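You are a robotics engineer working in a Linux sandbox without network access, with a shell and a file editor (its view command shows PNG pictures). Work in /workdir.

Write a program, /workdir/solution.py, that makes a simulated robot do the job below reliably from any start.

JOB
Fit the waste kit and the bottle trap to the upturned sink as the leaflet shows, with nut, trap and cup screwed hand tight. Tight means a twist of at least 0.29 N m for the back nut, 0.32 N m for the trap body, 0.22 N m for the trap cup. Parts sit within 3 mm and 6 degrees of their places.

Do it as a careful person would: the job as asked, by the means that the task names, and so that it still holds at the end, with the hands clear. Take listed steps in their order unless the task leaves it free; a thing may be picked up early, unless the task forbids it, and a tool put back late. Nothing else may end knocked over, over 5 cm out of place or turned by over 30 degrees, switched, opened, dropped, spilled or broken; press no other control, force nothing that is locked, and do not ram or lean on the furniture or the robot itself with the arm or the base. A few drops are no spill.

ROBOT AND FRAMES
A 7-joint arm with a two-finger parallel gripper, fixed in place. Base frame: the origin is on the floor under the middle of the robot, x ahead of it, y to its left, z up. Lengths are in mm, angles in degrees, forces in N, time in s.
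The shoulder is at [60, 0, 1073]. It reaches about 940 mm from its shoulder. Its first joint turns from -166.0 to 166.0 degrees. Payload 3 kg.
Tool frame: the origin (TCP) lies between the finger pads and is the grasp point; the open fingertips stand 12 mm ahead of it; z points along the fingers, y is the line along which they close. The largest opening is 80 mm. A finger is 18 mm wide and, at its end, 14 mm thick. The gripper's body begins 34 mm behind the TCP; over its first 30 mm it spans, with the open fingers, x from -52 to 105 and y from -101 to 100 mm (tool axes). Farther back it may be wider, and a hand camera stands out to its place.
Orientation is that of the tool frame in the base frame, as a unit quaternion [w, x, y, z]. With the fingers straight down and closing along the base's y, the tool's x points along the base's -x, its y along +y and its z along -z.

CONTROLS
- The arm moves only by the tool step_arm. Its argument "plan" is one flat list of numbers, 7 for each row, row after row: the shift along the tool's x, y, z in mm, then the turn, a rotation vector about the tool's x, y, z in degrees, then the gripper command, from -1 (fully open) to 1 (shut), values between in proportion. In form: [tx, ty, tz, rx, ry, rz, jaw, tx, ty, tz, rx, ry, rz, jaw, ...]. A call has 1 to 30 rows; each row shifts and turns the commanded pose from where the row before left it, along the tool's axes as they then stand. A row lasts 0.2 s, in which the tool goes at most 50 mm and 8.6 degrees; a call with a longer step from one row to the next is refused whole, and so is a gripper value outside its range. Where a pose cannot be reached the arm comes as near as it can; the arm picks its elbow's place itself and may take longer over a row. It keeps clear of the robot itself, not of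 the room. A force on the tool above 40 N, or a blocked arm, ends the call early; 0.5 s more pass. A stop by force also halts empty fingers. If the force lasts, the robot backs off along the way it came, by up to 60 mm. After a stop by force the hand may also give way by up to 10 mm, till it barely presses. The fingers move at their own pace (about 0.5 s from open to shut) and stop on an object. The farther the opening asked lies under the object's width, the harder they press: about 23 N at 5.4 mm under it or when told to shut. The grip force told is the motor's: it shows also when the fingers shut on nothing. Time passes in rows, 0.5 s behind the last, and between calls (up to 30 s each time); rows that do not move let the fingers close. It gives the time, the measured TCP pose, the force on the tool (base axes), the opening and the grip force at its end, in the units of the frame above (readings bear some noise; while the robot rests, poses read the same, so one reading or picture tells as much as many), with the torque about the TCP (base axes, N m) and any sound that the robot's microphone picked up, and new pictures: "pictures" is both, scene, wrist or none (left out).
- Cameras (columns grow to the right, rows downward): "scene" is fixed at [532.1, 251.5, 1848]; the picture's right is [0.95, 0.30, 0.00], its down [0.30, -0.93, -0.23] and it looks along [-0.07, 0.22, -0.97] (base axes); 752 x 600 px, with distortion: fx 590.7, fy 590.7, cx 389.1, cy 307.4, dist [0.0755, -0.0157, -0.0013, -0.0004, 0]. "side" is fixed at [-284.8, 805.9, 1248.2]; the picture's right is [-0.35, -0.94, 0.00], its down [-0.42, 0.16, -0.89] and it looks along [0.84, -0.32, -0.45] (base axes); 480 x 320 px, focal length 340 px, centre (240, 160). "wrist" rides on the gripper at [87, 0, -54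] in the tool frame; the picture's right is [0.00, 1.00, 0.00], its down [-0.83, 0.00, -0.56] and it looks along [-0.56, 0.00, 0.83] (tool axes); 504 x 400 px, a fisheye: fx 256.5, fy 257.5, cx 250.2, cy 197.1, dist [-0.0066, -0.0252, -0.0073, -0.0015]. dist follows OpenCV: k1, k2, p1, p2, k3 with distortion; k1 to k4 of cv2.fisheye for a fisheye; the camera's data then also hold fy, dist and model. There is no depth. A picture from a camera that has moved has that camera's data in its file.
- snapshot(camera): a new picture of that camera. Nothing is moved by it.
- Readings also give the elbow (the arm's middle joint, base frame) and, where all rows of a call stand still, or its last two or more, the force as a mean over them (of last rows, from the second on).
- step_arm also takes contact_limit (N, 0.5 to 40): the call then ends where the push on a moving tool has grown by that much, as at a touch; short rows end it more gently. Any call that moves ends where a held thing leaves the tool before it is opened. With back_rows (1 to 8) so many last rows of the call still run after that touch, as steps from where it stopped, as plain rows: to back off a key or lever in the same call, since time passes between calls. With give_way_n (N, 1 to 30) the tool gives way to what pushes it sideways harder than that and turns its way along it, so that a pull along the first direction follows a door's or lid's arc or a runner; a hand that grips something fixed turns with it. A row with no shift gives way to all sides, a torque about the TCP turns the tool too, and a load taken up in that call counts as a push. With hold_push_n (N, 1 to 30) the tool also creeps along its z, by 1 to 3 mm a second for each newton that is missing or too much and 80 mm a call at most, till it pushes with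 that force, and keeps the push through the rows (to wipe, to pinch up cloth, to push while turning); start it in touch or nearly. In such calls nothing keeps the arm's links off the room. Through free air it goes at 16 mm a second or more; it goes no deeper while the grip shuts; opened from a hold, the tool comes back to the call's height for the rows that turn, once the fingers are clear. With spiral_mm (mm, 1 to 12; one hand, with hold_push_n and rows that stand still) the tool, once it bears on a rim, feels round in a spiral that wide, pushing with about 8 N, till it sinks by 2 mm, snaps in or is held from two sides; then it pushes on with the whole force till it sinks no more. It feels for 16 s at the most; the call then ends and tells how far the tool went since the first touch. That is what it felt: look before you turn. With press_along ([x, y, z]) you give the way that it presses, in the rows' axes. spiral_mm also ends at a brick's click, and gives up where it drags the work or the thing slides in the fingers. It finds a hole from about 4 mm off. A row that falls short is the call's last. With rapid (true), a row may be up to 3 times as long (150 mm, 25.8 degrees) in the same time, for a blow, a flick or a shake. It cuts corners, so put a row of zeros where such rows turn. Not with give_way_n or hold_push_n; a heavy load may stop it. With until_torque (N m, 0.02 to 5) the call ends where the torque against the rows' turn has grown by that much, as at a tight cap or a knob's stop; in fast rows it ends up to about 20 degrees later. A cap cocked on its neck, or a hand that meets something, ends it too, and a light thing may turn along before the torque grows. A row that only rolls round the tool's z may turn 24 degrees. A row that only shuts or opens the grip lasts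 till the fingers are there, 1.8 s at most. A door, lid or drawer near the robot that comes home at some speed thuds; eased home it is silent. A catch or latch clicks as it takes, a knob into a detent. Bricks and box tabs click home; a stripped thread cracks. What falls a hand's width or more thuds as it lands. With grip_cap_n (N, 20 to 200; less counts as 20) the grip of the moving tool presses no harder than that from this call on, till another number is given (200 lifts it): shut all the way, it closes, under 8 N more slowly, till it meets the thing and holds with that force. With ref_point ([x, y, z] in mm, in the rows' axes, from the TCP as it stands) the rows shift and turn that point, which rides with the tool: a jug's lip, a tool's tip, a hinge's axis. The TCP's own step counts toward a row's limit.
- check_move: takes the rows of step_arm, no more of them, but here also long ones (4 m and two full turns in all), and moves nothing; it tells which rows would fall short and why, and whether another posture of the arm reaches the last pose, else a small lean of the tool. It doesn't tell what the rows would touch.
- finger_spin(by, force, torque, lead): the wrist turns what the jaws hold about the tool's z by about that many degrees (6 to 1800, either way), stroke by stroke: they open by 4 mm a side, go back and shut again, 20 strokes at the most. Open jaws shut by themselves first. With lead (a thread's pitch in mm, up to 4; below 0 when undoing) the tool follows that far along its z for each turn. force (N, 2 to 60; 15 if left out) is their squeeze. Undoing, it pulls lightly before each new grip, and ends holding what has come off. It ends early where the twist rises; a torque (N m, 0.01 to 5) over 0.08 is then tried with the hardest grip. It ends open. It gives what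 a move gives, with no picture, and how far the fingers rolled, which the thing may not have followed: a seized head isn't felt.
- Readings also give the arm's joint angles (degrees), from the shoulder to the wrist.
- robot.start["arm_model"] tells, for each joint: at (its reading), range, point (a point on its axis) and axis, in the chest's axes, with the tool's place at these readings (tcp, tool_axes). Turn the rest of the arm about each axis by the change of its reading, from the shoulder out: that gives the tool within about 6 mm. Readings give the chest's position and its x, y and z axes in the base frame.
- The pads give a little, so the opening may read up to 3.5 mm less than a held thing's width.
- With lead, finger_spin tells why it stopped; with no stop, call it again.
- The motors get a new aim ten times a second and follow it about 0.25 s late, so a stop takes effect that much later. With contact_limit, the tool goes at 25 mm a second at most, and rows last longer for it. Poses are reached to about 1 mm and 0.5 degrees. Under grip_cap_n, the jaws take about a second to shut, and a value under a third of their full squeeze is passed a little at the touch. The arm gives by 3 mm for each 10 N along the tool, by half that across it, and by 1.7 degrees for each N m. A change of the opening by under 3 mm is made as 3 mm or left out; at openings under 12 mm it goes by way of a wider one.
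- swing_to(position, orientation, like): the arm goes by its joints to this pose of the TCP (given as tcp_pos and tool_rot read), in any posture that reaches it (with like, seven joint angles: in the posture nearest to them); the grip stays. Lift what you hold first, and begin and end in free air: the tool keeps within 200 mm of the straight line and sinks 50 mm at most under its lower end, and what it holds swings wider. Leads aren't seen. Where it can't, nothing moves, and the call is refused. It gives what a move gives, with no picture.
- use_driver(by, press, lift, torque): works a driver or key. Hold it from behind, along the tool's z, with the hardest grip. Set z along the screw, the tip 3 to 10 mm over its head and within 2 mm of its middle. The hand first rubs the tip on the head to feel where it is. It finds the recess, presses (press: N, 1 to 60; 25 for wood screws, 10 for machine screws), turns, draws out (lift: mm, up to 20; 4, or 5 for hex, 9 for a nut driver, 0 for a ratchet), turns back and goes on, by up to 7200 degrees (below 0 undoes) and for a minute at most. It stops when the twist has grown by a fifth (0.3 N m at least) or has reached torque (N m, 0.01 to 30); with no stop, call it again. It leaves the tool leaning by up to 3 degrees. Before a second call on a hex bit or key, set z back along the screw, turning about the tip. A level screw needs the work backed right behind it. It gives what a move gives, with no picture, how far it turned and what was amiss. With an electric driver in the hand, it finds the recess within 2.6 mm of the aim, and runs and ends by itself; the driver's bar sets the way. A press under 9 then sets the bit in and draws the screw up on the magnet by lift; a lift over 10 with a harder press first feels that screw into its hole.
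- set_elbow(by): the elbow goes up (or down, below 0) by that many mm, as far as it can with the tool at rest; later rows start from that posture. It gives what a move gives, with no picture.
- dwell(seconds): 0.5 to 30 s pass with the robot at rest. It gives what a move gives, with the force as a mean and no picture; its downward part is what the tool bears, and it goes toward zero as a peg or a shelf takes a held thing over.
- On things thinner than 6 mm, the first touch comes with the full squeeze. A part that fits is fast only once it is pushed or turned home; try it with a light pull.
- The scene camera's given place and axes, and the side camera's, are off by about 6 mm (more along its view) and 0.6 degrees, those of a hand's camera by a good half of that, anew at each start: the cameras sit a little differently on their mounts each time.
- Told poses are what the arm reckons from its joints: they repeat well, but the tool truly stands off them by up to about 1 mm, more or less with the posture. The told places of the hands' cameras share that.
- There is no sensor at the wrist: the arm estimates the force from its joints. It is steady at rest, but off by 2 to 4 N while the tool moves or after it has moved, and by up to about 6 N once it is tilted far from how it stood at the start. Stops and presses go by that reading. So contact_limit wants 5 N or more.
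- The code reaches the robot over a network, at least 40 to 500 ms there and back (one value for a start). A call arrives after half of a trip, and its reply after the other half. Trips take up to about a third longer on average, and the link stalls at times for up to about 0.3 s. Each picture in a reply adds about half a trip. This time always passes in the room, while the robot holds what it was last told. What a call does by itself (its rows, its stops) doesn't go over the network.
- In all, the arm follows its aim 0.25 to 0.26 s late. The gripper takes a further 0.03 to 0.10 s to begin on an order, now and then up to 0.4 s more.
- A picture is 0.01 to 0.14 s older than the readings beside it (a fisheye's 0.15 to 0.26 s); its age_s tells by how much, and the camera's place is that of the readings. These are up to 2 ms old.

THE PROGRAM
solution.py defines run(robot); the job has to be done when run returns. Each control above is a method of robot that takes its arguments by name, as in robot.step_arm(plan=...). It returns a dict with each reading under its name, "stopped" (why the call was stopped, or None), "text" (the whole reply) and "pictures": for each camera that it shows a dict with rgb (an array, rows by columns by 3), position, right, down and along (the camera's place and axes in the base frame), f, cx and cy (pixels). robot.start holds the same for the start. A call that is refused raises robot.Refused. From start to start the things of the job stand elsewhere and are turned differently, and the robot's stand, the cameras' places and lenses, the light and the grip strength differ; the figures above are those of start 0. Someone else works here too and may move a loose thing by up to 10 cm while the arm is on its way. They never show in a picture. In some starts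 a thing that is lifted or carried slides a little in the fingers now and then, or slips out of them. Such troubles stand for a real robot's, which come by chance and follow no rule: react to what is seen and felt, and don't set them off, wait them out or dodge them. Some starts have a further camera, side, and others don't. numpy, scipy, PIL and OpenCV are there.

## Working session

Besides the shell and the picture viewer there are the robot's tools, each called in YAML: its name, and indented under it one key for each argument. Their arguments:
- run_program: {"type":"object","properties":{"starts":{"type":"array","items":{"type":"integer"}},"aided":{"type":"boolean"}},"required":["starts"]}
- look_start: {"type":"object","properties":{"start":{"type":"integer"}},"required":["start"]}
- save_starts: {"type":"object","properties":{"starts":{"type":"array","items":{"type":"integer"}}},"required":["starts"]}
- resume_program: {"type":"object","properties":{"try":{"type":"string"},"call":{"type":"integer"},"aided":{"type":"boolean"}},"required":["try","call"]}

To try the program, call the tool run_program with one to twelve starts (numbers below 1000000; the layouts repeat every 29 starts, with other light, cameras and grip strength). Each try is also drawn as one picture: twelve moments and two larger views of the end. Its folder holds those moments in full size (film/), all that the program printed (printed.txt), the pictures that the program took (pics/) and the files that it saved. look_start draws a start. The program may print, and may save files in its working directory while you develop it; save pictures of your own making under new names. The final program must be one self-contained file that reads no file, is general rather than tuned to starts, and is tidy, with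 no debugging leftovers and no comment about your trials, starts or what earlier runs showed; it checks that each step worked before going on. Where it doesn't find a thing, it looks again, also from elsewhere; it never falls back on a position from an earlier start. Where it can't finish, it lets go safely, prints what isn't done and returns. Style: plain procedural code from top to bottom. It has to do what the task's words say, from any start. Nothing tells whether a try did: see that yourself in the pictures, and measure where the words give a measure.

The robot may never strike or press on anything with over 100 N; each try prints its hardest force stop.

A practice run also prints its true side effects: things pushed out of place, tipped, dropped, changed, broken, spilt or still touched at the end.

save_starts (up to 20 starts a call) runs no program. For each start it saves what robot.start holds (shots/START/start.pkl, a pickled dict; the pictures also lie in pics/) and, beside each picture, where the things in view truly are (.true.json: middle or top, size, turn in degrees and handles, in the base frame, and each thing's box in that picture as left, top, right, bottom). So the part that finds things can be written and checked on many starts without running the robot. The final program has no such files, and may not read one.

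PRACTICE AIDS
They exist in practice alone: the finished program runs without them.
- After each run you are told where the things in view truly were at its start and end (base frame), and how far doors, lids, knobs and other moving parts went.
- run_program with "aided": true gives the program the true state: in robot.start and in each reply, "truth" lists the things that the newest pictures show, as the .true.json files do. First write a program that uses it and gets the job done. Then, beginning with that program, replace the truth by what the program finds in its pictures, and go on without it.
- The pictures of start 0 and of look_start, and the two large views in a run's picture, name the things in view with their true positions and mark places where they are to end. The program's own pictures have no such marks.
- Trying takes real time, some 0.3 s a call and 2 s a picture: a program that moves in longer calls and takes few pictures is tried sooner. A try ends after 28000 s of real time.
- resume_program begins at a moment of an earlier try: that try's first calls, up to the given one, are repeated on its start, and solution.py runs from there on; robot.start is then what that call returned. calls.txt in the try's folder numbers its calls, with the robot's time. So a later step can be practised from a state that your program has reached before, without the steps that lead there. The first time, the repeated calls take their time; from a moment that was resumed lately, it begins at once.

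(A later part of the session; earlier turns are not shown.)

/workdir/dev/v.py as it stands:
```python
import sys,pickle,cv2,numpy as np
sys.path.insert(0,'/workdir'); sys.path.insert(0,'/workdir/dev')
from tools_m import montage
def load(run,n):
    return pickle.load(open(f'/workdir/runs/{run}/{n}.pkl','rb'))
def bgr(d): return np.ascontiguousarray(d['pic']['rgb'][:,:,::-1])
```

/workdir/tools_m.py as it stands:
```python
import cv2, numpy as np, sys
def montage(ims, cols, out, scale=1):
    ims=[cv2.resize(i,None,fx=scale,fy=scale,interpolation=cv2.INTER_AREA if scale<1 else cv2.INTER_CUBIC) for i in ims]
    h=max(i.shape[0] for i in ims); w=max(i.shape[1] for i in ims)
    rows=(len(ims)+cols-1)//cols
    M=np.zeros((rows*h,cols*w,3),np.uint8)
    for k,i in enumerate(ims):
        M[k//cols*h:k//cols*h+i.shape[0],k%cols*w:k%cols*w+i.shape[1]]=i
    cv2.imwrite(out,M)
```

```bash
cd /workdir && cat src/p3.py && cat dev/o.py dev/mv.py
```

```text
# ---------------------------------------------------------------- cameras

def view_of(picture, hand=None):
    """A picture with its camera's told pose; a wrist picture also keeps the tool's pose and the opening."""
    img = cv2.GaussianBlur(picture['rgb'].astype(np.float32), (0, 0), 0.7)
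    told = frame(np.array([picture['right'], picture['down'], picture['along']], float).T, picture['position'])
    return dict(picture, img=img, log=np.log(img + 12), told=told, hand=hand, name='wrist' if hand else 'scene')


def camera(v):
    return v['told'] @ nudge(S['off'][v['name']])


def project(v, P, C=None):
    C = camera(v) if C is None else C
    X = (P - C[:3, 3]) @ C[:3, :3]
    k = v.get('dist', [0] * 5)
    if v.get('model') == 'fisheye':
        r = np.hypot(X[..., 0], X[..., 1]) + 1e-9
        a = np.minimum(np.arctan2(r, X[..., 2]), 1.35)
        s = a * np.polyval([k[3], k[2], k[1], k[0], 1], a * a) / r
        x, y = X[..., 0] * s, X[..., 1] * s
    else:
        x, y = (np.clip(X[..., i] / np.maximum(X[..., 2], 1), -1.2, 1.2) for i in (0, 1))
        r2 = x * x + y * y
        s = np.polyval([k[4], k[1], k[0], 1], r2)
        x, y = x * s + 2 * k[2] * x * y + k[3] * (r2 + 2 * x * x), y * s + k[2] * (r2 + 2 * y * y) + 2 * k[3] * x * y
    return np.stack([v['f'] * x + v['cx'], v.get('fy', v['f']) * y + v['cy']], -1)


def sample(img, uv):
    uv = uv.astype(np.float32)
    return cv2.remap(img, uv[..., 0], uv[..., 1], cv2.INTER_LINEAR, borderMode=cv2.BORDER_REPLICATE)


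def through(P, eye, low, high):
    """Which of the lines from the points P to the eye pass through the box."""
    with np.errstate(all='ignore'):
        a, b = (low - P) / (eye - P), (high - P) / (eye - P)
    near, far = np.minimum(a, b).max(-1), np.maximum(a, b).min(-1)
    return (near < far) & (far > 0) & (near < 1)


def in_sight(v, W):
    """Which of the points W are in the picture, and neither behind the hand nor behind the sink's bowl."""
    uv, eye = project(v, W), camera(v)[:3, 3]
    ok = ((uv > 4) & (uv < np.array(v['img'].shape[1::-1]) - 5)).all(-1)
    boxes = [(S['sink'], (-140, -78, -96), (140, 78, -6))] if 'sink' in S else []
    if v['hand']:
        tool, half = v['hand'][0], v['hand'][1] / 2
        ok &= norm(uv - [v['cx'], v['cy']], axis=-1) < 240
        boxes += [(tool, (-35, -102, -100), (22, 102, -33))]
        for side in (tool, tool @ turn('z', 180)):
            boxes += [(side, (-11, half - 1.5, -14), (11, half + 17, 14)), (side, (-13, half + 2, -36), (13, half + 30, -8))]
    for T, low, high in boxes:
        ok &= ~through(apply(inv(T), W), apply(inv(T), eye), np.array(low), np.array(high))
    return ok


# ---------------------------------------------------------------- outlines

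def hidden(shape, P, eye):
    """Which of the points P the shape hides from the eye (all in the shape's frame)."""
    out = np.zeros(len(P), bool)
    for F, profile in shape:
        if F is None:
            continue
        A, D = apply(inv(F), P), unit(eye - P) @ F[:3, :3]
        (x, y, z), (dx, dy, dz) = A.T[..., None], D.T[..., None]
        (r0, z0), (r1, z1) = np.array(profile[:-1], float).T, np.array(profile[1:], float).T
        with np.errstate(all='ignore'):
            t = (z0 - z) / dz
            r = np.hypot(x + t * dx, y + t * dy)
            hit = (z0 == z1) & (t > 0.8) & ((r - r0) * (r - r1) < 0)
            k = (r1 - r0) / (z1 - z0)
            r = r0 + k * (z - z0) - 0.05
            a, b = dx * dx + dy * dy - (k * dz) ** 2, x * dx + y * dy - r * k * dz
            root = np.sqrt(b * b - a * (x * x + y * y - r * r))
            for t in ((root - b) / a, (-root - b) / a):
                hit |= (t > 0.8) & ((z + t * dz - z0) * (z + t * dz - z1) < 0)
        out |= hit.any(1)
    return out


def circle(r, z, gap):
    a = np.linspace(0, 2 * np.pi, max(1, int(2 * np.pi * r / gap)), endpoint=False)
    return np.c_[r * np.cos(a), r * np.sin(a), z + 0 * a], np.c_[-np.sin(a), np.cos(a), 0 * a]


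def line(ends, gap):
    a, b = np.array(ends, float)
    n = int(norm(b - a) / gap + 0.5)
    return a + (np.arange(n)[:, None] + 0.5) / max(n, 1) * (b - a), np.tile(unit(b - a), (n, 1))


def outline(shape, eye, gap):
    """Points on the shape's edges that are seen from the eye, with their directions (all in the shape's frame)."""
    out = []
    for F, profile in shape:
        if F is None:
            out.append(line(profile, gap))
            continue
        x, y, height = apply(inv(F), eye)
        edges = [circle(r, z, gap) for r, z in dict.fromkeys(profile) if r > 0]
        for (r0, z0), (r1, z1) in zip(profile[:-1], profile[1:]):
            c = (r0 + (r1 - r0) / (z1 - z0) * (height - z0)) / (np.hypot(x, y) + 1e-9) if z1 > z0 else 2
            if abs(c) < 1:
                for a in np.arctan2(y, x) + np.array([1, -1]) * np.arccos(c):
                    edges.append(line([(r * np.cos(a), r * np.sin(a), z) for r, z in ((r0, z0), (r1, z1))], gap))
        out += [(apply(F, P), D @ F[:3, :3].T) for P, D in edges]
    P, D = (np.vstack(x) for x in zip(*out))
    keep = ~hidden(shape, P, eye)
    return P[keep], D[keep]


def skin(shape, eye, gap):
    """Points on the shape's outer faces that are seen from the eye (all in the shape's frame)."""
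    P = np.vstack([apply(F, circle(r, z, gap)[0]) for F, profile in shape for a, b in zip(profile[:-1], profile[1:]) if b[1] >= a[1]
                   for r, z, _ in line([(*a, 0), (*b, 0)], min(gap, 0.01 + np.hypot(b[0] - a[0], b[1] - a[1])))[0]])
    return P[~hidden(shape, P, eye)]


def unhidden(v, W, others):
    """Which of the points W the picture shows, with the other shapes at their poses."""
    ok, eye = in_sight(v, W), camera(v)[:3, 3]
    for shape, T in others:
        ok &= ~hidden(shape, apply(inv(T), W), apply(inv(T), eye))
    return ok


def edges_near(v, W, D, reach):
    """For points W with directions D: the pixel of the best edge across each, the way across, and its strength."""
    uv = project(v, W)
    along = unit(project(v, W + 0.5 * D) - uv)
    across = along[:, ::-1] * [1, -1]
    s = np.arange(-reach - 1.0, reach + 1.01, 0.5)
    path = uv[:, None] + s[None, :, None] * across[:, None]
    colours = sum(sample(v['img'], path + k * along[:, None]) for k in (-1.2, 0, 1.2)) / 3
    slope = norm(colours[:, 2:] - colours[:, :-2], axis=2)
    s, a, b, c = s[2:-2], slope[:, :-2], slope[:, 1:-1], slope[:, 2:]
    merit = np.sqrt(b) * (b >= a) * (b > c) * np.exp(-(s / reach) ** 2)
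    i, j = np.arange(len(W)), merit.argmax(1)
    a, b, c, found = a[i, j], b[i, j], c[i, j], merit[i, j] > 0
    at = s[j] + 0.25 * (a - c) / np.minimum(a - 2 * b + c, -1e-6)
    return uv + np.where(found, at, 0)[:, None] * across, across, b * found


def fit(shape, T, views, slack, reaches=(8, 6, 4, 3, 2, 1.5), others=(), mount=None, gap=3):
    """Draws the shape's outline onto the edges in the pictures. Gives its pose and the share of the outline found.

    slack tells how far the pose may be off; with mount, the camera's own pose is corrected too, within that slack.
    """
    name, share = views[0]['name'], 0
    sigma = np.r_[slack, mount or []]
    total = np.r_[np.zeros(6), S['off'][name] if mount else []]
    for reach in reaches:
        rows = []
        for v in views:
            C = camera(v)
            P, D = outline(shape, apply(inv(T), C[:3, 3]), gap)
            ok = unhidden(v, apply(T, P), others)
            if ok.sum() < 8:
                continue
            W, D = apply(T, P[ok]), D[ok] @ T[:3, :3].T
            goal, across, strength = edges_near(v, W, D, reach)
            uv = project(v, W, C)
            pull = ((project(v, W + 0.01 * np.eye(3)[:, None], C) - uv) * across).sum(2).T / 0.01
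            J = [pull, np.radians(np.cross(W - T[:3, 3], pull))]
            if mount:
                J += [-pull @ C[:3, :3], -np.radians(np.cross(W - C[:3, 3], pull)) @ C[:3, :3]]
            rows.append(np.c_[np.hstack(J), ((goal - uv) * across).sum(1), strength])
        if not rows:
            return T, 0
        rows = np.vstack(rows)
        J, miss, strength = rows[:, :-2], rows[:, -2], rows[:, -1]
        d = np.zeros(len(sigma))
        for _ in range(6):
            w = 0.5 * np.clip((strength - 4) / 20, 0, 1) / (1 + ((miss - J @ d) / (0.35 * reach)) ** 2) ** 2
            d = np.linalg.solve(J.T @ (J * w[:, None]) + np.diag(sigma ** -2.0), J.T @ (w * miss) - total / sigma ** 2)
        total += d
        T = shifted(T, d[:6])
        if mount:
            S['off'][name] = total[6:].copy()
        share = np.mean((strength > 6) & (np.abs(miss - J @ d) < 1))
    return T, share


# ---------------------------------------------------------------- colours and search

def tints(v):
    """Each pixel's red over green, green over blue and brightness, as logarithms, taken against the board's wood."""
    if 'tints' not in v:
        W = apply(S['board'], np.mgrid[-430:431:8, -150:151:8, :1].reshape(3, -1).T)
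        W = W[in_sight(v, W) & (np.abs(apply(inv(S['sink']), W)[:, :2]) > (195, 122)).any(1)]
        tint = v['log'] @ np.float32([[1, 0, 0], [-1, 1, 1], [0, -1, 0]])
        weights = norm(W - camera(v)[:3, 3], axis=1) ** -2.0
        if len(W) > 20:
            wood = sample(tint, project(v, W)[None])[0]
            S['wood', v['name']] = np.quantile(wood, 0.5, axis=0, weights=weights, method='inverted_cdf')
        v['tints'] = tint - S['wood', v['name']]
    return v['tints']


def likeness(v, name):
    """How well each pixel has the part's colour, from 0 to 1."""
    if name not in v:
        low, high = np.float32(COLOUR[name]).T
        off = np.maximum(np.maximum(low - tints(v), tints(v) - high), 0) / np.float32([0.06, 0.06, 0.15])
        v[name] = np.exp(-(off ** 2).sum(2))
    return v[name]


def layer(v, W, pitch, name):
    """The picture as it falls on the level grid W: how sharp an edge runs in each of eight directions, and the likeness."""
    uv = project(v, W)
    blur = 0.4 * norm(uv[len(uv) // 2, uv.shape[1] // 2] - uv[len(uv) // 2 - 1, uv.shape[1] // 2])
    flat = sample(cv2.GaussianBlur(v['log'], (0, 0), max(blur, 0.1)), uv)
    gx, gy = (cv2.Sobel(flat, -1, *d) / 4 for d in ((0, 1), (1, 0)))
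    c, s = (gx * gx - gy * gy).sum(2), (2 * gx * gy).sum(2)
    m = np.hypot(c, s) + 1e-9
    out = [cv2.dilate(np.maximum(c * np.cos(a) + s * np.sin(a), 0) ** 2 / m / (m + 0.05), np.ones((3, 3)))
           for a in np.float32(np.arange(8) * np.pi / 4)]
    out.append(sample(likeness(v, name), uv) if name else 0 * m)
    return np.float32(out) * in_sight(v, W)


def search(shape, poses, v, area, half, pitch, name=None, gap=6, count=4):
    """Slides the shape, in each of the poses, over the level area. Gives the best places with their scores.

    The poses stand about the area's origin, and half gives the area's half sizes.
    """
    eye = apply(inv(area), camera(v)[:3, 3])
    size = 2 * np.ceil(np.array(half) / pitch).astype(int) + 1
    rim = int((norm(outline(shape, np.array([1e3, 1e3, 1e3]), 20)[0], axis=1).max() + 30) / pitch)
    corner = -pitch * (size // 2 + rim)
    grid = np.moveaxis(np.indices(size + 2 * rim), 0, 2) * pitch + corner
    tiles = [np.linspace(0, n, int(n * pitch / (0.4 * eye[2])) + 2).astype(int) for n in size]
    layers, found = {}, []
    for i0, i1, j0, j1 in [(*a, *b) for a in zip(tiles[0][:-1], tiles[0][1:]) for b in zip(tiles[1][:-1], tiles[1][1:])]:
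        cell = np.array([i0 + i1, j0 + j1]) // 2
        for pose in poses:
            T = shift(*(cell - size // 2) * pitch) @ pose
            P, D = outline(shape, apply(inv(T), eye), gap)
            n = len(P)
            P = apply(T, np.vstack([P, skin(shape, apply(inv(T), eye), 2 * gap)]) if name else P)
            ray, z = (P - eye) / (P - eye)[:, 2:], np.round(P[:, 2] / (5 * pitch)) * 5 * pitch
            D = D @ T[:3, :3].T
            D = D - D[:, 2:] * ray[:n]
            kinds = np.r_[(np.round(np.arctan2(D[:, 1], D[:, 0]) * 8 / np.pi).astype(int) + 4) % 8, np.full(len(P) - n, 8)]
            cells = np.round(((P + (z - P[:, 2])[:, None] * ray)[:, :2] - corner) / pitch).astype(int) - cell
            sums = np.zeros((2, i1 - i0, j1 - j0), np.float32)
            for (i, j), height, kind in zip(np.clip(cells, 0, 2 * rim), z, kinds):
                if height not in layers:
                    layers[height] = layer(v, apply(area, np.dstack([grid, np.full(grid.shape[:2], height)])), pitch, name)
                sums[kind // 8] += layers[height][kind, i + i0:i + i1, j + j0:j + j1]
            score = sums[0] / n * (sums[1] / max(1, len(P) - n) if name else 1)
            for _ in range(2):
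                i, j = np.unravel_index(score.argmax(), score.shape)
                found.append((score[i, j], area @ shift(*(np.array([i0 + i, j0 + j]) - size // 2) * pitch) @ pose))
                score[max(0, i - 10):i + 11, max(0, j - 10):j + 11] = 0
    best = []
    for score, T in sorted(found, key=lambda f: -f[0]):
        if len(best) < count and all((np.array(apart(T, U)) > (15, 25)).any() for _, U in best):
            best.append((score, T))
    return best
import sys,pickle,glob,json,time
sys.path.insert(0,'/workdir')
from tools_m import montage
import os
for f in ('p1','p2','p3','p4','p5'):
    if os.path.exists(f'/workdir/src/{f}.py'): exec(compile(open(f'/workdir/src/{f}.py').read(),f,'exec'))
if not os.path.exists('/workdir/src/p3.py'): exec(open('/workdir/dev/see2.py').read())
np.set_printoptions(suppress=True, linewidth=200, precision=2)
S.update(mount=np.zeros(6),at={},on={},held=None,off={'wrist':np.zeros(6),'scene':np.zeros(6)})
learn_arm(pickle.load(open('/workdir/shots/0/start.pkl','rb')))
def lv(f,scene=False):
    d=pickle.load(open(glob.glob(f'/workdir/runs/{f}*.pkl')[0],'rb'))
    v=view_of(d['pic'],None if d['pic']['rgb'].shape[1]>600 else (frame(d['R'],d['p']),d['w']))
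    v['truth']={t['name']:t for t in d.get('truth') or []}
    return v
def ortho(v,F,x0,x1,y0,y1,px,grid=10):
    X,Y=np.meshgrid(np.arange(x0,x1,px),np.arange(y1,y0,-px))
    im=sample(v['rgb'],project(v,apply(F,np.dstack([X,Y,0*X]).reshape(-1,3))).reshape(*X.shape,2))[:,:,::-1].copy()
    for x in range(int(np.ceil(x0/grid))*grid,x1,grid):
        for y in range(int(np.ceil(y0/grid))*grid,y1,grid):
            cv2.circle(im,(int((x-x0)/px),int((y1-y)/px)),2 if x%(5*grid)==0 and y%(5*grid)==0 else 0,(0,0,255) if x==0 or y==0 else (0,255,0),-1)
    return im
def lying(side): return turn('y',7)@turn('x',side*86.5)
def true_starts(t):
    n=t['name']; T=shift(*t['centre'])@turn('z',t['yaw'])
    if n==BODY and t['tilt']>30: return [T@lying(s)@shift(x=-15.3) for s in (1,-1)]
    if n==TUBE and t['tilt']>30: return [T@turn('x',90),T@turn('y',90)]
    return [T@shift(x={COLLAR:-17.4,BODY:-15.3}.get(n,0))]
def setup(tr):
    t=tr['sink kit board']; S['board']=shift(*t['centre'][:2],BOARD)@turn('z',t['yaw']); S['sink']=S['board']@shift(0,30,100)
import sys,glob; sys.path.insert(0,'/workdir/dev')
from v import *
run=sys.argv[1]; a=int(sys.argv[2]); b=int(sys.argv[3]); sc=float(sys.argv[4]) if len(sys.argv)>4 else 1
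fs=sorted(glob.glob(f'/workdir/runs/{run}/v*.pkl'))[a:b]
ims=[]
for f in fs:
    im=bgr(pickle.load(open(f,'rb'))); cv2.putText(im,f.split('/')[-1][:-4],(5,20),0,0.6,(0,255,255),2); ims.append(im)
montage(ims,int(sys.argv[5]) if len(sys.argv)>5 else 4,'/workdir/tmp/m.png',sc)
```

View /workdir/start0/pics/000_scene.png

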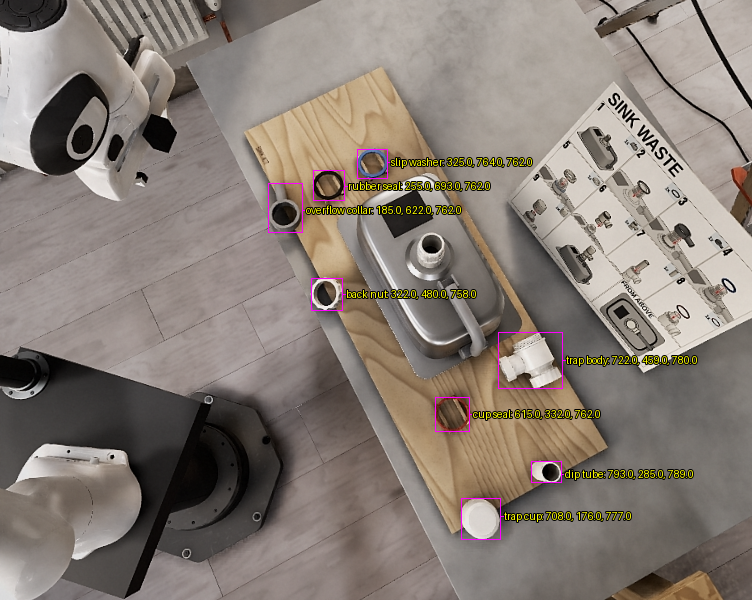

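```bash
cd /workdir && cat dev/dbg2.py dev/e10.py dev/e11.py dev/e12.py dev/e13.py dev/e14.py
```

```text
import pickle
def begin(robot):
    np.set_printoptions(suppress=True, linewidth=200, precision=2)
    S.update(robot=robot, jaw=-1, held=None, at={}, mount=np.zeros(6))
    learn_arm(robot.start if 'arm_model' in robot.start else pickle.load(open('/workdir/shots/0/start.pkl', 'rb')))
    note(robot.dwell(seconds=0.5))
def show(tag):
    r = S['reply']
    print(tag, 't', r['t'], 'p', r['tcp_pos'], 'F', r['wrist_force'], 'T', r['torque'], 'w', r['gripper_width'], 'j', np.round(r['joint angles']), 'stop', r['stopped'])
def extra(r):
    return [l for l in r['text'].split('\n') if l.split(':')[0] not in ('t', 'tcp_pos', 'tool_rot', 'wrist_force', 'torque', 'gripper_width', 'grasp_force', 'joint angles', 'elbow', 'chest position', 'chest axes', 'stops so far', 'mean force')]
def wrist(name='', cam='wrist'):
    S['n'] = S.get('n', 0) + 1
    r = S['robot'].snapshot(camera=cam); pic = r['pictures'][cam]
    pickle.dump({'pic': pic, 'p': S['tool'][:3, 3], 'R': S['tool'][:3, :3], 'truth': r.get('truth'), 'w': S['opening']}, open(f"v{S['n']:03d}_{name}.pkl", 'wb'))
    return view_of(pic, (S['tool'], S['opening']))
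def tp(n):
    for t in S['robot'].snapshot(camera='wrist').get('truth') or []:
        if t['name'] == n:
            print('   TRUE', n, t['centre'], t['yaw'], t['tilt'], t['foot_top_z']); return t
def ps(T):
    return f"{T[:3, 3]} z {T[:3, 2]} yaw {heading(T):.1f}"
def in_hand(n, slack=(2, 2, 2, 3, 3, 3)):
    T, q = fit(SHAPE[n], S['tool'] @ S['grip'], [wrist('held')], slack, (10, 8, 6, 4, 3, 2, 1.5))
    G = inv(S['tool']) @ T
    print('  in hand', n, ps(G), round(q, 2), 'moved', np.array(apart(G, S['grip'])))
    S['grip'] = G

def run(robot):
    begin(robot); S['mount'] = np.array([-0.86, 1.54, 1.75, 0.05, 0.3, 0.2])
    S['board'] = shift(474, 559, 752) @ turn('z', -45); S['sink'] = shift(493, 580, 852) @ turn('z', -45); S['leaflet'] = shift(628, 777, 740) @ turn('z', -35) @ turn('x', 63)
    T = np.array([[0.897, 0.09, 0.433, 651.108], [0.423, 0.105, -0.9, 240.357], [-0.126, 0.99, 0.057, 781.48], [0.0, 0.0, 0.0, 1.0]])
    T[:3, :3] = Rot.from_matrix(T[:3, :3]).as_matrix()
    S['at'] = {BODY: T, TUBE: shift(701, 347, 789), CUP: shift(746, 187, 773)}
    n = BODY
    def top_grasp(th, side, flip):
        c, s = np.cos(np.radians(th)), np.sin(np.radians(th))
        z = np.array([0, -side * c, -s]); y = np.array([flip, 0, 0.]); x = np.cross(y, z)
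        y0 = -3 - 5 * np.cos(np.radians(2 * th)) ** 2 + 12 * c - 9 * s
        return frame(np.c_[x, y, z], [0, side * y0, 33.3 + 9 * c + 12 * s])
    C = np.array([top_grasp(th, 1, f) for th in (0, 15, 30, 45) for f in (1, -1)])
    Q, m = postures(T @ C); print(m, clearance(T @ C, Q, 68, n))
    g = top_grasp(0, 1, 1)
    P = np.array([S['board'] @ shift(u, v, 43.5) @ turn('z', a) for u, v in ((-370, -60), (-330, -120), (-100, -125), (100, -125)) for a in range(0, 360, 30)])
    for f in (1, -1):
        g = top_grasp(0, 1, f)
        Q, m = postures(P @ g); cl = clearance(P @ g, Q, 68, n)
        print(np.round(m).reshape(4, -1)); print(np.round(cl).reshape(4, -1))

def run(robot):
    begin(robot); S['mount'] = np.array([-0.86, 1.54, 1.75, 0.05, 0.3, 0.2])
    S['board'] = shift(474, 559, 752) @ turn('z', -45); S['sink'] = shift(493, 580, 852) @ turn('z', -45); S['leaflet'] = shift(628, 777, 740) @ turn('z', -35) @ turn('x', 63)
    T = np.array([[0.897, 0.09, 0.433, 651.108], [0.423, 0.105, -0.9, 240.357], [-0.126, 0.99, 0.057, 781.48], [0.0, 0.0, 0.0, 1.0]])
    T[:3, :3] = Rot.from_matrix(T[:3, :3]).as_matrix()
    S['at'] = {BODY: T, TUBE: shift(701, 347, 789), CUP: shift(746, 187, 773)}
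    n = BODY
    def top_grasp(th, side, flip):
        c, s = np.cos(np.radians(th)), np.sin(np.radians(th))
        z = np.array([0, -side * c, -s]); y = np.array([flip, 0, 0.]); x = np.cross(y, z)
        y0 = -3 - 5 * np.cos(np.radians(2 * th)) ** 2 + 12 * c - 9 * s
        return frame(np.c_[x, y, z], [0, side * y0, 33.3 + 9 * c + 12 * s])
    g = top_grasp(0, 1, -1); G = T @ g
    jaws(70); travel(G @ shift(z=-50)); show('pre')
    move(G, mm=8, contact_limit=8); settle(G); jaws(0); show('grip'); wrist('grip')
    S['grip'] = inv(S['tool']) @ T; S['held'] = n
    move(shift(z=25) @ S['tool'], mm=8); in_hand(n); tp(n)
    P = S['board'] @ shift(-330, -110, 43.5) @ turn('z', 270)
    travel(shift(z=30) @ P @ inv(S['grip'])); show('over'); in_hand(n); tp(n)
    r = note(robot.set_elbow(by=100)); show('elbow'); print(extra(r))
    W = P @ inv(S['grip'])
    move(shift(z=8) @ W, mm=8); print(follow([shift(z=-4) @ W], mm=2, contact_limit=6)); show('down'); tp(n)
    jaws(75); S['held'] = None; move(S['tool'] @ shift(z=-45), mm=15); tp(n)
    S['at'][n] = P
    V = []
    for a in (-40, 40):
        travel(P @ shift(z=100) @ turn('z', a) @ DOWN); V.append(wrist('stand')); show('look')
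    T, q = fit(SHAPE[n], P, V, [5, 5, 1, 1, 1, 5], (12, 8, 6, 4, 3, 2, 1.5)); print(ps(T), q); S['at'][n] = T
    G = T @ shift(z=45.5) @ DOWN
    move(shift(z=25) @ G); jaws(66); move(G, mm=8, contact_limit=8); settle(G); jaws(0); show('grip')
    S['grip'] = inv(S['tool']) @ T; S['held'] = n
    move(shift(z=25) @ S['tool'], mm=8); in_hand(n); tp(n)
    P = S['sink'] @ shift(z=67 + 43.5 + 30) @ turn('z', -90)
    travel(P @ inv(S['grip'])); in_hand(n); show('above')
    S['sink'], q = fit(TAIL, S['sink'], [wrist('tail')], [3, 3, .1, .01, .01, .01], others=[(SHAPE[n], S['tool'] @ S['grip']), (SHAPE[NUT], S['sink'] @ shift(z=42))]); print(ps(S['sink']), q)
    W = S['sink'] @ shift(z=67 + 43.5 + 4) @ turn('z', -90) @ inv(S['grip'])
    move(W, mm=10); settle(W); wrist('above')
    print(follow([shift(z=-20) @ W], mm=2, contact_limit=6)); show('down'); tp(n); wrist('on')
    for k in range(8):
        r = note(robot.finger_spin(by=180, force=15, torque=0.42, lead=2.3)); show('spin'); print(extra(r)); tp(n); wrist('spun')
        if r['stopped']: break
    S['jaw'] = -1; S['held'] = None
    move(shift(z=50) @ S['tool']); wrist('done')

def run(robot):
    begin(robot); S['mount'] = np.array([-0.86, 1.54, 1.75, 0.05, 0.3, 0.2])
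    S['board'] = shift(474, 559, 752) @ turn('z', -45); S['sink'] = shift(493, 580, 852) @ turn('z', -45); S['leaflet'] = shift(628, 777, 740) @ turn('z', -35) @ turn('x', 63)
    T = np.array([[0.897, 0.09, 0.433, 651.108], [0.423, 0.105, -0.9, 240.357], [-0.126, 0.99, 0.057, 781.48], [0.0, 0.0, 0.0, 1.0]])
    T[:3, :3] = Rot.from_matrix(T[:3, :3]).as_matrix()
    S['at'] = {BODY: T, TUBE: shift(701, 347, 789), CUP: shift(746, 187, 773)}
    n = BODY
    def top_grasp(th, side, flip):
        c, s = np.cos(np.radians(th)), np.sin(np.radians(th))
        z = np.array([0, -side * c, -s]); y = np.array([flip, 0, 0.]); x = np.cross(y, z)
        y0 = -3 - 5 * np.cos(np.radians(2 * th)) ** 2 + 12 * c - 9 * s
        return frame(np.c_[x, y, z], [0, side * y0, 33.3 + 9 * c + 12 * s])
    g = top_grasp(0, 1, -1); G = T @ g
    jaws(70); travel(G @ shift(z=-50)); show('pre')
    move(G, mm=8, contact_limit=8); settle(G); jaws(0); show('grip'); wrist('grip')
    S['grip'] = inv(S['tool']) @ T; S['held'] = n
    move(shift(z=25) @ S['tool'], mm=8); in_hand(n); tp(n)
    P = S['board'] @ shift(-330, -110, 43.5) @ turn('z', 270)
    travel(shift(z=30) @ P @ inv(S['grip'])); show('over'); in_hand(n); tp(n)
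    r = note(robot.set_elbow(by=100)); show('elbow'); print(extra(r))
    W = P @ inv(S['grip'])
    move(shift(z=8) @ W, mm=8); print(follow([shift(z=-4) @ W], mm=2, contact_limit=6)); show('down'); tp(n)
    jaws(75); S['held'] = None; move(S['tool'] @ shift(z=-45), mm=15); tp(n)
    S['at'][n] = P
    V = []
    for a in (-40, 40):
        travel(P @ shift(z=100) @ turn('z', a) @ DOWN); V.append(wrist('stand')); show('look')
    T, q = fit(SHAPE[n], P, V, [5, 5, 1, 1, 1, 5], (12, 8, 6, 4, 3, 2, 1.5)); print(ps(T), q); S['at'][n] = T
    G = T @ shift(z=45.5) @ turn('z', 180) @ DOWN
    travel(shift(z=25) @ G); jaws(66); move(G, mm=8, contact_limit=8); settle(G); jaws(0); show('grip')
    S['grip'] = inv(S['tool']) @ T; S['held'] = n
    move(shift(z=25) @ S['tool'], mm=8); in_hand(n); tp(n)
    P = S['sink'] @ shift(z=67 + 43.5 + 30)
    travel(P @ inv(S['grip'])); in_hand(n); show('above')
    S['sink'], q = fit(TAIL, S['sink'], [wrist('tail')], [3, 3, .1, .01, .01, .01], others=[(SHAPE[n], S['tool'] @ S['grip']), (SHAPE[NUT], S['sink'] @ shift(z=42))]); print(ps(S['sink']), q)
    W = S['sink'] @ shift(z=67 + 43.5 + 4) @ inv(S['grip'])
    move(W, mm=10); settle(W); wrist('above')
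    print(follow([shift(z=-20) @ W], mm=2, contact_limit=6)); show('down'); tp(n); wrist('on')
    r = note(robot.finger_spin(by=1500, force=15, torque=0.4, lead=2.3)); show('spin'); print(extra(r)); tp(n); wrist('spun')
    for tq in (0.4, 0.5, 0.6, 0.7):
        r = note(robot.finger_spin(by=90, force=30, torque=tq, lead=2.3)); show('spin'); print(extra(r)); tp(n); tp('upturned sink')
    S['jaw'] = -1; S['held'] = None
    move(shift(z=50) @ S['tool']); wrist('done')
    S['at'][n] = S['sink'] @ shift(z=94.5)
    n = TUBE; T = S['at'][n]
    travel(T @ shift(z=90) @ turn('z', 200) @ DOWN); jaws(50)
    T, q = fit(SHAPE[n], T, [wrist('tube')], [5, 5, .3, .1, .1, .1]); print(ps(T), q)
    G = T @ shift(z=37.5 - 1) @ turn('z', 200) @ DOWN
    move(G, mm=8, contact_limit=8); settle(G); jaws(0); show('grip')
    S['grip'] = inv(S['tool']) @ T; S['held'] = n
    move(shift(z=25) @ S['tool'], mm=8); in_hand(n); tp(n)
    P = S['sink'] @ shift(z=138 + 37.5 + 25) @ turn('z', -20)
    travel(P @ inv(S['grip'])); in_hand(n); show('above')
    B, q = fit(SHAPE[BODY], S['at'][BODY], [wrist('body')], [3, 3, .5, .3, .3, 5], others=[(SHAPE[n], S['tool'] @ S['grip'])]); print(ps(B), q)
    W = shift(*B[:2, 3], 1030) @ turn('z', -65) @ inv(S['grip'])
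    move(W, mm=10); settle(W); wrist('above')
    move(shift(z=-35) @ W, mm=5, contact_limit=8); show('in'); tp(n)
    for k in range(22):
        r = step([[0, 0, 1.5, 0, 0, 0], np.zeros(6), np.zeros(6)]); print(r['tcp_pos'], r['wrist_force'], extra(r))
        if r['wrist_force'][2] > 25 or r['stopped']: break
    tp(n); wrist('in')
    jaws(50); S['held'] = None; move(shift(z=40) @ S['tool']); tp(n); wrist('in')

def run(robot):
    begin(robot); S['mount'] = np.array([-0.86, 1.54, 1.75, 0.05, 0.3, 0.2])
    S['board'] = shift(474, 559, 752) @ turn('z', -45); S['sink'] = shift(493, 580, 852) @ turn('z', -45); S['leaflet'] = shift(628, 777, 740) @ turn('z', -35) @ turn('x', 63)
    T = np.array([[0.897, 0.09, 0.433, 651.108], [0.423, 0.105, -0.9, 240.357], [-0.126, 0.99, 0.057, 781.48], [0.0, 0.0, 0.0, 1.0]])
    T[:3, :3] = Rot.from_matrix(T[:3, :3]).as_matrix()
    S['at'] = {BODY: T, TUBE: shift(701, 347, 789), CUP: shift(746, 187, 773)}
    n = BODY
    def top_grasp(th, side, flip):
        c, s = np.cos(np.radians(th)), np.sin(np.radians(th))
        z = np.array([0, -side * c, -s]); y = np.array([flip, 0, 0.]); x = np.cross(y, z)
        y0 = -3 - 5 * np.cos(np.radians(2 * th)) ** 2 + 12 * c - 9 * s
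        return frame(np.c_[x, y, z], [0, side * y0, 33.3 + 9 * c + 12 * s])
    g = top_grasp(0, 1, -1); G = T @ g
    jaws(70); travel(G @ shift(z=-50)); show('pre')
    move(G, mm=8, contact_limit=8); settle(G); jaws(0); show('grip'); wrist('grip')
    S['grip'] = inv(S['tool']) @ T; S['held'] = n
    move(shift(z=25) @ S['tool'], mm=8); in_hand(n); tp(n)
    P = S['board'] @ shift(-330, -110, 43.5) @ turn('z', 270)
    travel(shift(z=30) @ P @ inv(S['grip'])); show('over'); in_hand(n); tp(n)
    r = note(robot.set_elbow(by=100)); show('elbow'); print(extra(r))
    W = P @ inv(S['grip'])
    move(shift(z=8) @ W, mm=8); print(follow([shift(z=-4) @ W], mm=2, contact_limit=6)); show('down'); tp(n)
    jaws(75); S['held'] = None; move(S['tool'] @ shift(z=-45), mm=15); tp(n)
    S['at'][n] = P
    V = []
    for a in (-40, 40):
        travel(P @ shift(z=100) @ turn('z', a) @ DOWN); V.append(wrist('stand')); show('look')
    T, q = fit(SHAPE[n], P, V, [5, 5, 1, 1, 1, 5], (12, 8, 6, 4, 3, 2, 1.5)); print(ps(T), q); S['at'][n] = T
    G = T @ shift(z=45.5) @ turn('z', -90) @ DOWN
    travel(shift(z=25) @ G); jaws(66); move(G, mm=8, contact_limit=8); settle(G); jaws(0); show('grip')
    S['grip'] = inv(S['tool']) @ T; S['held'] = n
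    move(shift(z=25) @ S['tool'], mm=8); in_hand(n); tp(n)
    P = S['sink'] @ shift(z=67 + 43.5 + 25)
    travel(P @ inv(S['grip']) @ shift(x=-45)); in_hand(n); show('above')
    stack = TAIL + [(shift(z=z) @ F, pr) for m, z in ((COLLAR, 21), (NUT, 42)) for F, pr in SHAPE[m]]
    S['sink'], q = fit(stack, S['sink'], [wrist('tail')], [3, 3, .1, .01, .01, .01], others=[(SHAPE[n], S['tool'] @ S['grip'])]); print(ps(S['sink']), q)
    W = S['sink'] @ shift(z=67 + 43.5 + 4) @ inv(S['grip'])
    move(shift(z=10) @ W, mm=10)
    for k, d in enumerate([(0, 0)] + [(1.3 * np.cos(a), 1.3 * np.sin(a)) for a in np.arange(6) * np.pi / 3]):
        A = shift(*d) @ W; move(A, mm=10); settle(A)
        follow([shift(z=-20) @ A], mm=2, contact_limit=6); show('down'); tp(n)
        if S['tool'][2, 3] < W[2, 3] - 9: break
    else: return
    wrist('on')
    r = note(robot.finger_spin(by=1500, force=15, torque=0.4, lead=2.3)); show('spin'); print(extra(r)); tp(n); wrist('spun')
    for tq in (0.4, 0.5, 0.6, 0.7):
        r = note(robot.finger_spin(by=90, force=30, torque=tq, lead=2.3)); show('spin'); print(extra(r)); tp(n); tp('upturned sink')
    S['jaw'] = -1; S['held'] = None
    move(shift(z=50) @ S['tool']); wrist('done')
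    S['at'][n] = S['sink'] @ shift(z=94.5)
    n = TUBE; T = S['at'][n]
    travel(T @ shift(z=90) @ turn('z', 200) @ DOWN); jaws(50)
    T, q = fit(SHAPE[n], T, [wrist('tube')], [5, 5, .3, .1, .1, .1]); print(ps(T), q)
    G = T @ shift(z=37.5 - 1) @ turn('z', 200) @ DOWN
    move(G, mm=8, contact_limit=8); settle(G); jaws(0); show('grip')
    S['grip'] = inv(S['tool']) @ T; S['held'] = n
    move(shift(z=25) @ S['tool'], mm=8); in_hand(n); tp(n)
    P = S['sink'] @ shift(z=138 + 37.5 + 25) @ turn('z', -20)
    travel(P @ inv(S['grip'])); in_hand(n); show('above')
    B, q = fit(SHAPE[BODY], S['at'][BODY], [wrist('body')], [3, 3, .5, .3, .3, 5], others=[(SHAPE[n], S['tool'] @ S['grip'])]); print(ps(B), q)
    W = shift(*B[:2, 3], 1030) @ turn('z', -65) @ inv(S['grip'])
    move(W, mm=10); settle(W); wrist('above')
    move(shift(z=-35) @ W, mm=5, contact_limit=8); show('in'); tp(n)
    for k in range(30):
        r = step([[0, 0, 1.5, 0, 0, 0], np.zeros(6), np.zeros(6)]); print(r['tcp_pos'], r['wrist_force'], extra(r)[1:])
        if r['wrist_force'][2] > 20 or r['stopped']: break
    tp(n); wrist('in')
    jaws(50); S['held'] = None; move(shift(z=40) @ S['tool']); tp(n); wrist('in')

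def run(robot):
    begin(robot); S['mount'] = np.array([-0.86, 1.54, 1.75, 0.05, 0.3, 0.2])
    S['board'] = shift(474, 559, 752) @ turn('z', -45); S['sink'] = shift(493.4, 582.2, 852) @ turn('z', -45); S['leaflet'] = shift(628, 777, 740) @ turn('z', -35) @ turn('x', 63)
    S['at'] = {BODY: S['sink'] @ shift(z=94.5), TUBE: S['sink'] @ shift(z=122.5), CUP: shift(746, 187, 773)}
    jaws(50); move(shift(z=20) @ S['tool']); jaws(12)
    W = S['sink'] @ shift(z=160 + 12 + 4) @ turn('z', -90) @ DOWN
    travel(shift(z=20) @ W); move(W); settle(W)
    print(follow([shift(z=-30) @ W], mm=2, contact_limit=38)); show('push'); print(extra(S['reply'])); tp(TUBE)
    move(shift(z=30) @ W); V = [wrist('tube')]
    for a in (-30, -150):
        travel(S['sink'] @ shift(z=190) @ turn('z', a) @ DOWN); V.append(wrist('tube'))
    stack = TAIL + [(shift(z=z) @ F, pr) for m, z in ((COLLAR, 21), (NUT, 42), (BODY, 94.5), (TUBE, 122.5)) for F, pr in SHAPE[m]]
    S['sink'], q = fit(stack, S['sink'], V, [3, 3, .1, .01, .01, .01]); print(ps(S['sink']), q)
    n = CUP_SEAL; T = shift(615, 332, 762); jaws(24)
    R = turn('z', -135) @ DOWN
    travel(T @ shift(z=60) @ turn('z', -45) @ DOWN)
    T, q = fit(SHAPE[n], T, [wrist('seal')], [5, 5, .3, .1, .1, .1]); print(ps(T), q)
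    G = T @ turn('z', -45) @ shift(y=-29, z=10.8) @ DOWN
    move(shift(z=20) @ G); move(G, mm=5, contact_limit=8); settle(G); jaws(14); jaws(0); show('grip')
    S['grip'] = inv(S['tool']) @ T; S['held'] = n
    move(shift(z=25) @ S['tool'], mm=8); in_hand(n); tp(n)
    P = S['sink'] @ shift(z=160 + 30) @ turn('z', -45)
    travel(P @ inv(S['grip'])); in_hand(n); show('above')
    W = S['sink'] @ shift(z=160 + 4) @ turn('z', -45) @ inv(S['grip'])
    move(W, mm=10); settle(W); wrist('above'); in_hand(n); show('low'); tp(n)
    jaws(16); S['held'] = None; robot.dwell(seconds=1); wrist('dropped'); tp(n)
    move(shift(z=30) @ S['tool']); wrist('dropped')
    n = CUP; T = S['at'][n]; jaws(80); V = []
    for a in (160, 240):
        travel(shift(746, 187, 850) @ turn('z', a) @ DOWN); V.append(wrist('cup'))
    T = shift(746, 187, 773) @ turn('z', -45) @ turn('y', 18)
    T, q = fit(SHAPE[n], T, V, [5, 5, 5, 10, 10, .1], (12, 10, 8, 6, 4, 3, 2, 1.5)); print(ps(T), q)
    G = T @ turn('z', 180) @ shift(z=8) @ DOWN
    travel(G @ shift(z=-45)); move(G, mm=8, contact_limit=8); settle(G); jaws(66); jaws(0); show('grip')
    S['grip'] = inv(S['tool']) @ T; S['held'] = n
    move(shift(z=25) @ S['tool'], mm=8); in_hand(n); tp(n)
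    P = S['sink'] @ shift(z=160 + 25 + 25) @ turn('z', 90)
    travel(P @ inv(S['grip']) @ shift(x=-45)); in_hand(n); show('above')
    S['sink'], q = fit(stack, S['sink'], [wrist('stack')], [3, 3, .1, .01, .01, .01], others=[(SHAPE[n], S['tool'] @ S['grip'])]); print(ps(S['sink']), q)
    W = S['sink'] @ shift(z=138 + 25 + 4) @ turn('z', 90) @ inv(S['grip'])
    move(shift(z=35) @ W, mm=10); move(W, mm=8, contact_limit=6)
    for k, d in enumerate([(0, 0)] + [(1.3 * np.cos(a), 1.3 * np.sin(a)) for a in np.arange(6) * np.pi / 3]):
        A = shift(*d) @ W; move(A, mm=10); settle(A)
        follow([shift(z=-20) @ A], mm=2, contact_limit=6); show('down'); tp(n)
        if S['tool'][2, 3] < W[2, 3] - 6.5: break
    wrist('on')
    for by, tq in ((900, 0.3), (900, 0.3), (60, 0.4), (60, 0.5), (60, 0.6), (60, 0.7)):
        r = note(robot.finger_spin(by=by, force=30, torque=tq, lead=2.3)); show('spin'); print(extra(r)); tp(n)
    S['jaw'] = -1; S['held'] = None
    move(shift(z=50) @ S['tool']); wrist('done')
```

```bash
cd /workdir && cat dev/e7.py dev/e8.py dev/e9.py; ls runs; ls shots/0 shots/0/pics; python3 -c "
import json
d=json.load(open('shots/0/pics/000_scene.true.json'))
print(d)" | head -c 3000
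```

```text
def run(robot):
    np.set_printoptions(suppress=True, linewidth=200)
    begin(robot); S['mount'] = np.zeros(6)
    T = {t['name']: t for t in robot.start['truth']}
    sink = [t for n, t in T.items() if 'sink' in n and 'leaf' not in n]
    c = np.array([495 - 2.5, 579 + 2.5, 852.])
    tail = calib(c); c = tail[:3, 3]
    print([(t['name'], t['centre']) for t in robot.snapshot(camera='wrist')['truth']])
    U, V = unit([1, -1, 0]), unit([1, 1, 0])
    # seal
    n = 'rubber seal'; p = np.array([*(c + -246.4 * U - 90 * V)[:2], 762]); R = down(135)
    over(p, R); goto(p + [0, 0, 50], R); T0 = locate(n, p); p = T0[:3, 3]
    g = p + [0, 0, 8] + R[:, 1] * 27.3
    jaw(24); goto(g + [0, 0, 25], R); goto(g, R, mm=10); fine(g, R); jaw(16); jaw(0); show('gripped')
    G = np.linalg.inv(tool()) @ T0
    goto(S['p'] + [0, 0, 30], mm=10); G = in_hand(n, tool() @ G); tp(n)
    over(c, R, 980); G = in_hand(n, tool() @ G); tp(n)
    g = np.array([c[0], c[1], 0]) - R @ G[:3, 3]; g[2] = 919 + 12 + 1.5
    goto(g + [0, 0, 15], R); fine(g, R); G = in_hand(n, tool() @ G); tp(n); show('above')
    jaw(18); robot.dwell(seconds=1); wrist('dropped'); tp(n)
    goto(S['p'] + [0, 0, 40]); wrist('dropped'); tp(n)
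    # collar
    n = 'overflow collar'; t = T[n]; yaw = t['yaw']; p = np.array(t['centre']) - 17.4 * rot([0, 0, 1], yaw)[:, 0]
    R = down(yaw + 180); jaw(80)
    over(p, R); goto(p + [0, 0, 50], R); T0 = locate(n, p, yaw); p = T0[:3, 3]
    g = p + [0, 0, 6]
    goto(g, R, mm=10); fine(g, R); jaw(66); jaw(0); show('gripped')
    G = np.linalg.inv(tool()) @ T0
    goto(S['p'] + [0, 0, 30], mm=10); G = in_hand(n, tool() @ G); tp(n)
    W = upright([c[0], c[1], 940], -45) @ np.linalg.inv(G)
    over(W[:3, 3], W[:3, :3], 990); G = in_hand(n, tool() @ G); tp(n)
    W = upright([c[0], c[1], 932], -45) @ np.linalg.inv(G)
    to(W); fine(W[:3, 3], W[:3, :3]); show('above'); wrist('above')
    W = upright([c[0], c[1], 914], -45) @ np.linalg.inv(G)
    to(W, mm=5, contact_limit=8); show('in1'); fine(W[:3, 3], W[:3, :3]); wrist('in1'); tp(n)
    for z in (905, 895, 885, 880, 875, 872):
        W = upright([c[0], c[1], z], -45) @ np.linalg.inv(G)
        r = to(W, mm=3, contact_limit=8); show(f'in {z}')
        if r['stopped']: print(extra(r)); break
    wrist('in'); tp(n)
    jaw(75); goto(S['p'] + [0, 0, 70]); wrist('in'); tp(n); tp('rubber seal')

def run(robot):
    np.set_printoptions(suppress=True, linewidth=200)
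    begin(robot); S['mount'] = np.array([-0.86, 1.54, 1.75, 0.05, 0.3, 0.2]); c = np.array([495.33, 580.35, 852.])
    note(robot.dwell(seconds=0.5))
    U, V = unit([1, -1, 0]), unit([1, 1, 0])
    n = 'slip washer'; p = np.array([325., 764, 762]); R = down(135); jaw(76)
    over(p, R); goto(p + [0, 0, 50], R); T0 = locate(n, p); p = T0[:3, 3]
    g = p + [0, 0, 6]
    goto(g, R, mm=10); fine(g, R); jaw(66); jaw(0); show('gripped')
    G = np.linalg.inv(tool()) @ T0
    goto(S['p'] + [0, 0, 30], mm=10); G = in_hand(n, tool() @ G); tp(n)
    over(c, R, 980); G = in_hand(n, tool() @ G); tp(n)
    g = np.array([c[0], c[1], 925]) - R @ G[:3, 3]
    goto(g, R); fine(g, R)
    for z in (912, 890, 886):
        g = np.array([c[0], c[1], z]) - R @ G[:3, 3]
        r = goto(g, R, mm=3, contact_limit=8); show(f'in {z}')
    tp(n); jaw(75); goto(S['p'] + [0, 0, 70]); wrist('in'); tp(n)
    n = 'back nut'; p = np.array([128., 779, 759]); R = down(265); jaw(80)
    over(p, R); goto(p + [0, 0, 50], R); T0 = locate(n, p); p = T0[:3, 3]
    g = p + [0, 0, 7]
    goto(g, R, mm=10); fine(g, R); jaw(66); jaw(0); show('gripped')
    G = np.linalg.inv(tool()) @ T0
    goto(S['p'] + [0, 0, 30], mm=10); G = in_hand(n, tool() @ G); tp(n)
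    R = down(225)
    over(c, R, 980); G = in_hand(n, tool() @ G); tp(n)
    g = np.array([c[0], c[1], 930]) - R @ G[:3, 3]
    goto(g, R); fine(g, R)
    for z in (918, 900):
        g = np.array([c[0], c[1], z]) - R @ G[:3, 3]
        r = goto(g, R, mm=2, contact_limit=8); show(f'in {z}'); print(extra(r))
    tp(n); wrist('on')
    for k in range(6):
        r = note(robot.finger_spin(by=360, force=15, torque=0.4, lead=2)); show('spin'); print(extra(r)); tp(n); wrist('spun')
        if r['stopped']: break
    S['jaw'] = -1
    goto(S['p'] + [0, 0, 70]); wrist('in'); tp(n)

def lying(c, yaw, side):
    return frame(rot([0, 0, 1], yaw) @ rot([0, 1, 0], 7) @ rot([1, 0, 0], side * 86.5), c)

def run(robot):
    np.set_printoptions(suppress=True, linewidth=200)
    begin(robot); S['mount'] = np.array([-0.86, 1.54, 1.75, 0.05, 0.3, 0.2]); c = np.array([495.33, 580.35, 852.])
    note(robot.dwell(seconds=0.5))
    n = 'trap body'; p = np.array([664., 247, 780]); R = down(200); jaw(80)
    over(p, R); V = []
    for yaw in (160, 240):
        goto(p + [0, 0, 90], down(yaw)); V.append(wrist('body'))
    best = []
    for side in (1, -1):
        T = lying(p, 25, side); T[:3, 3] -= 15.3 * T[:3, 0]
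        T, q = fit(SHAPES[n], T, V, [5, 5, 5, 5, 5, 5], (12, 10, 8, 6, 4, 3, 2, 1.5)); print(side, q, T.round(3).tolist())
    goto(p + [0, 0, 200], down(200))
003_start1
004_start4
005_start22
006_start6
007_start6
008_start6
009_start6
010_start29
010_start30
010_start31
010_start32
010_start33
010_start34
010_start35
010_start36
010_start37
010_start38
010_start39
010_start40
011_start9
012_start9
013_start9
014_start9
015_start9
016_start9
017_start9
shots/0:
pics
start.pkl

shots/0/pics:
000_scene.json
000_scene.png
000_scene.true.json
000_side.json
000_side.png
000_side.true.json
000_wrist.json
000_wrist.png
000_wrist.true.json
{'time_s': 0.0, 'things': [{'name': 'rubber seal', 'centre': [255.0, 693.0, 762.0], 'size': [61.0, 61.0, 4.0], 'yaw': -45.0, 'tilt': 0, 'foot_top_z': [760.0, 764.0], 'box': [313, 170, 344, 200]}, {'name': 'overflow collar', 'centre': [185.0, 622.0, 762.0], 'size': [96.0, 61.0, 20.0], 'yaw': 120.0, 'tilt': 0, 'foot_top_z': [752.0, 772.0], 'box': [268, 183, 302, 232]}, {'name': 'slip washer', 'centre': [325.0, 764.0, 762.0], 'size': [61.0, 61.0, 4.0], 'yaw': -45.0, 'tilt': 0, 'foot_top_z': [760.0, 764.0], 'box': [357, 149, 387, 178]}, {'name': 'dip tube', 'centre': [793.0, 285.0, 789.0], 'size': [33.0, 33.0, 75.0], 'yaw': 2.0, 'tilt': 0, 'foot_top_z': [752.0, 827.0], 'box': [531, 461, 561, 482]}, {'name': 'cup seal', 'centre': [615.0, 332.0, 762.0], 'size': [62.0, 62.0, 4.0], 'yaw': -45.0, 'tilt': 0, 'foot_top_z': [760.0, 764.0], 'box': [435, 397, 469, 431]}, {'name': 'back nut', 'centre': [322.0, 480.0, 758.0], 'size': [62.0, 62.0, 14.0], 'yaw': 58.0, 'tilt': 23, 'foot_top_z': [737.0, 779.0], 'box': [311, 278, 342, 310]}, {'name': 'trap body', 'centre': [722.0, 459.0, 780.0], 'size': [92.0, 61.0, 87.0], 'yaw': -138.0, 'tilt': 86, 'foot_top_z':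 [741.0, 818.0], 'box': [498, 332, 562, 388]}, {'name': 'trap cup', 'centre': [708.0, 176.0, 777.0], 'size': [62.0, 62.0, 50.0], 'yaw': 0.0, 'tilt': 0, 'foot_top_z': [752.0, 802.0], 'box': [461, 498, 500, 539]}]}
```

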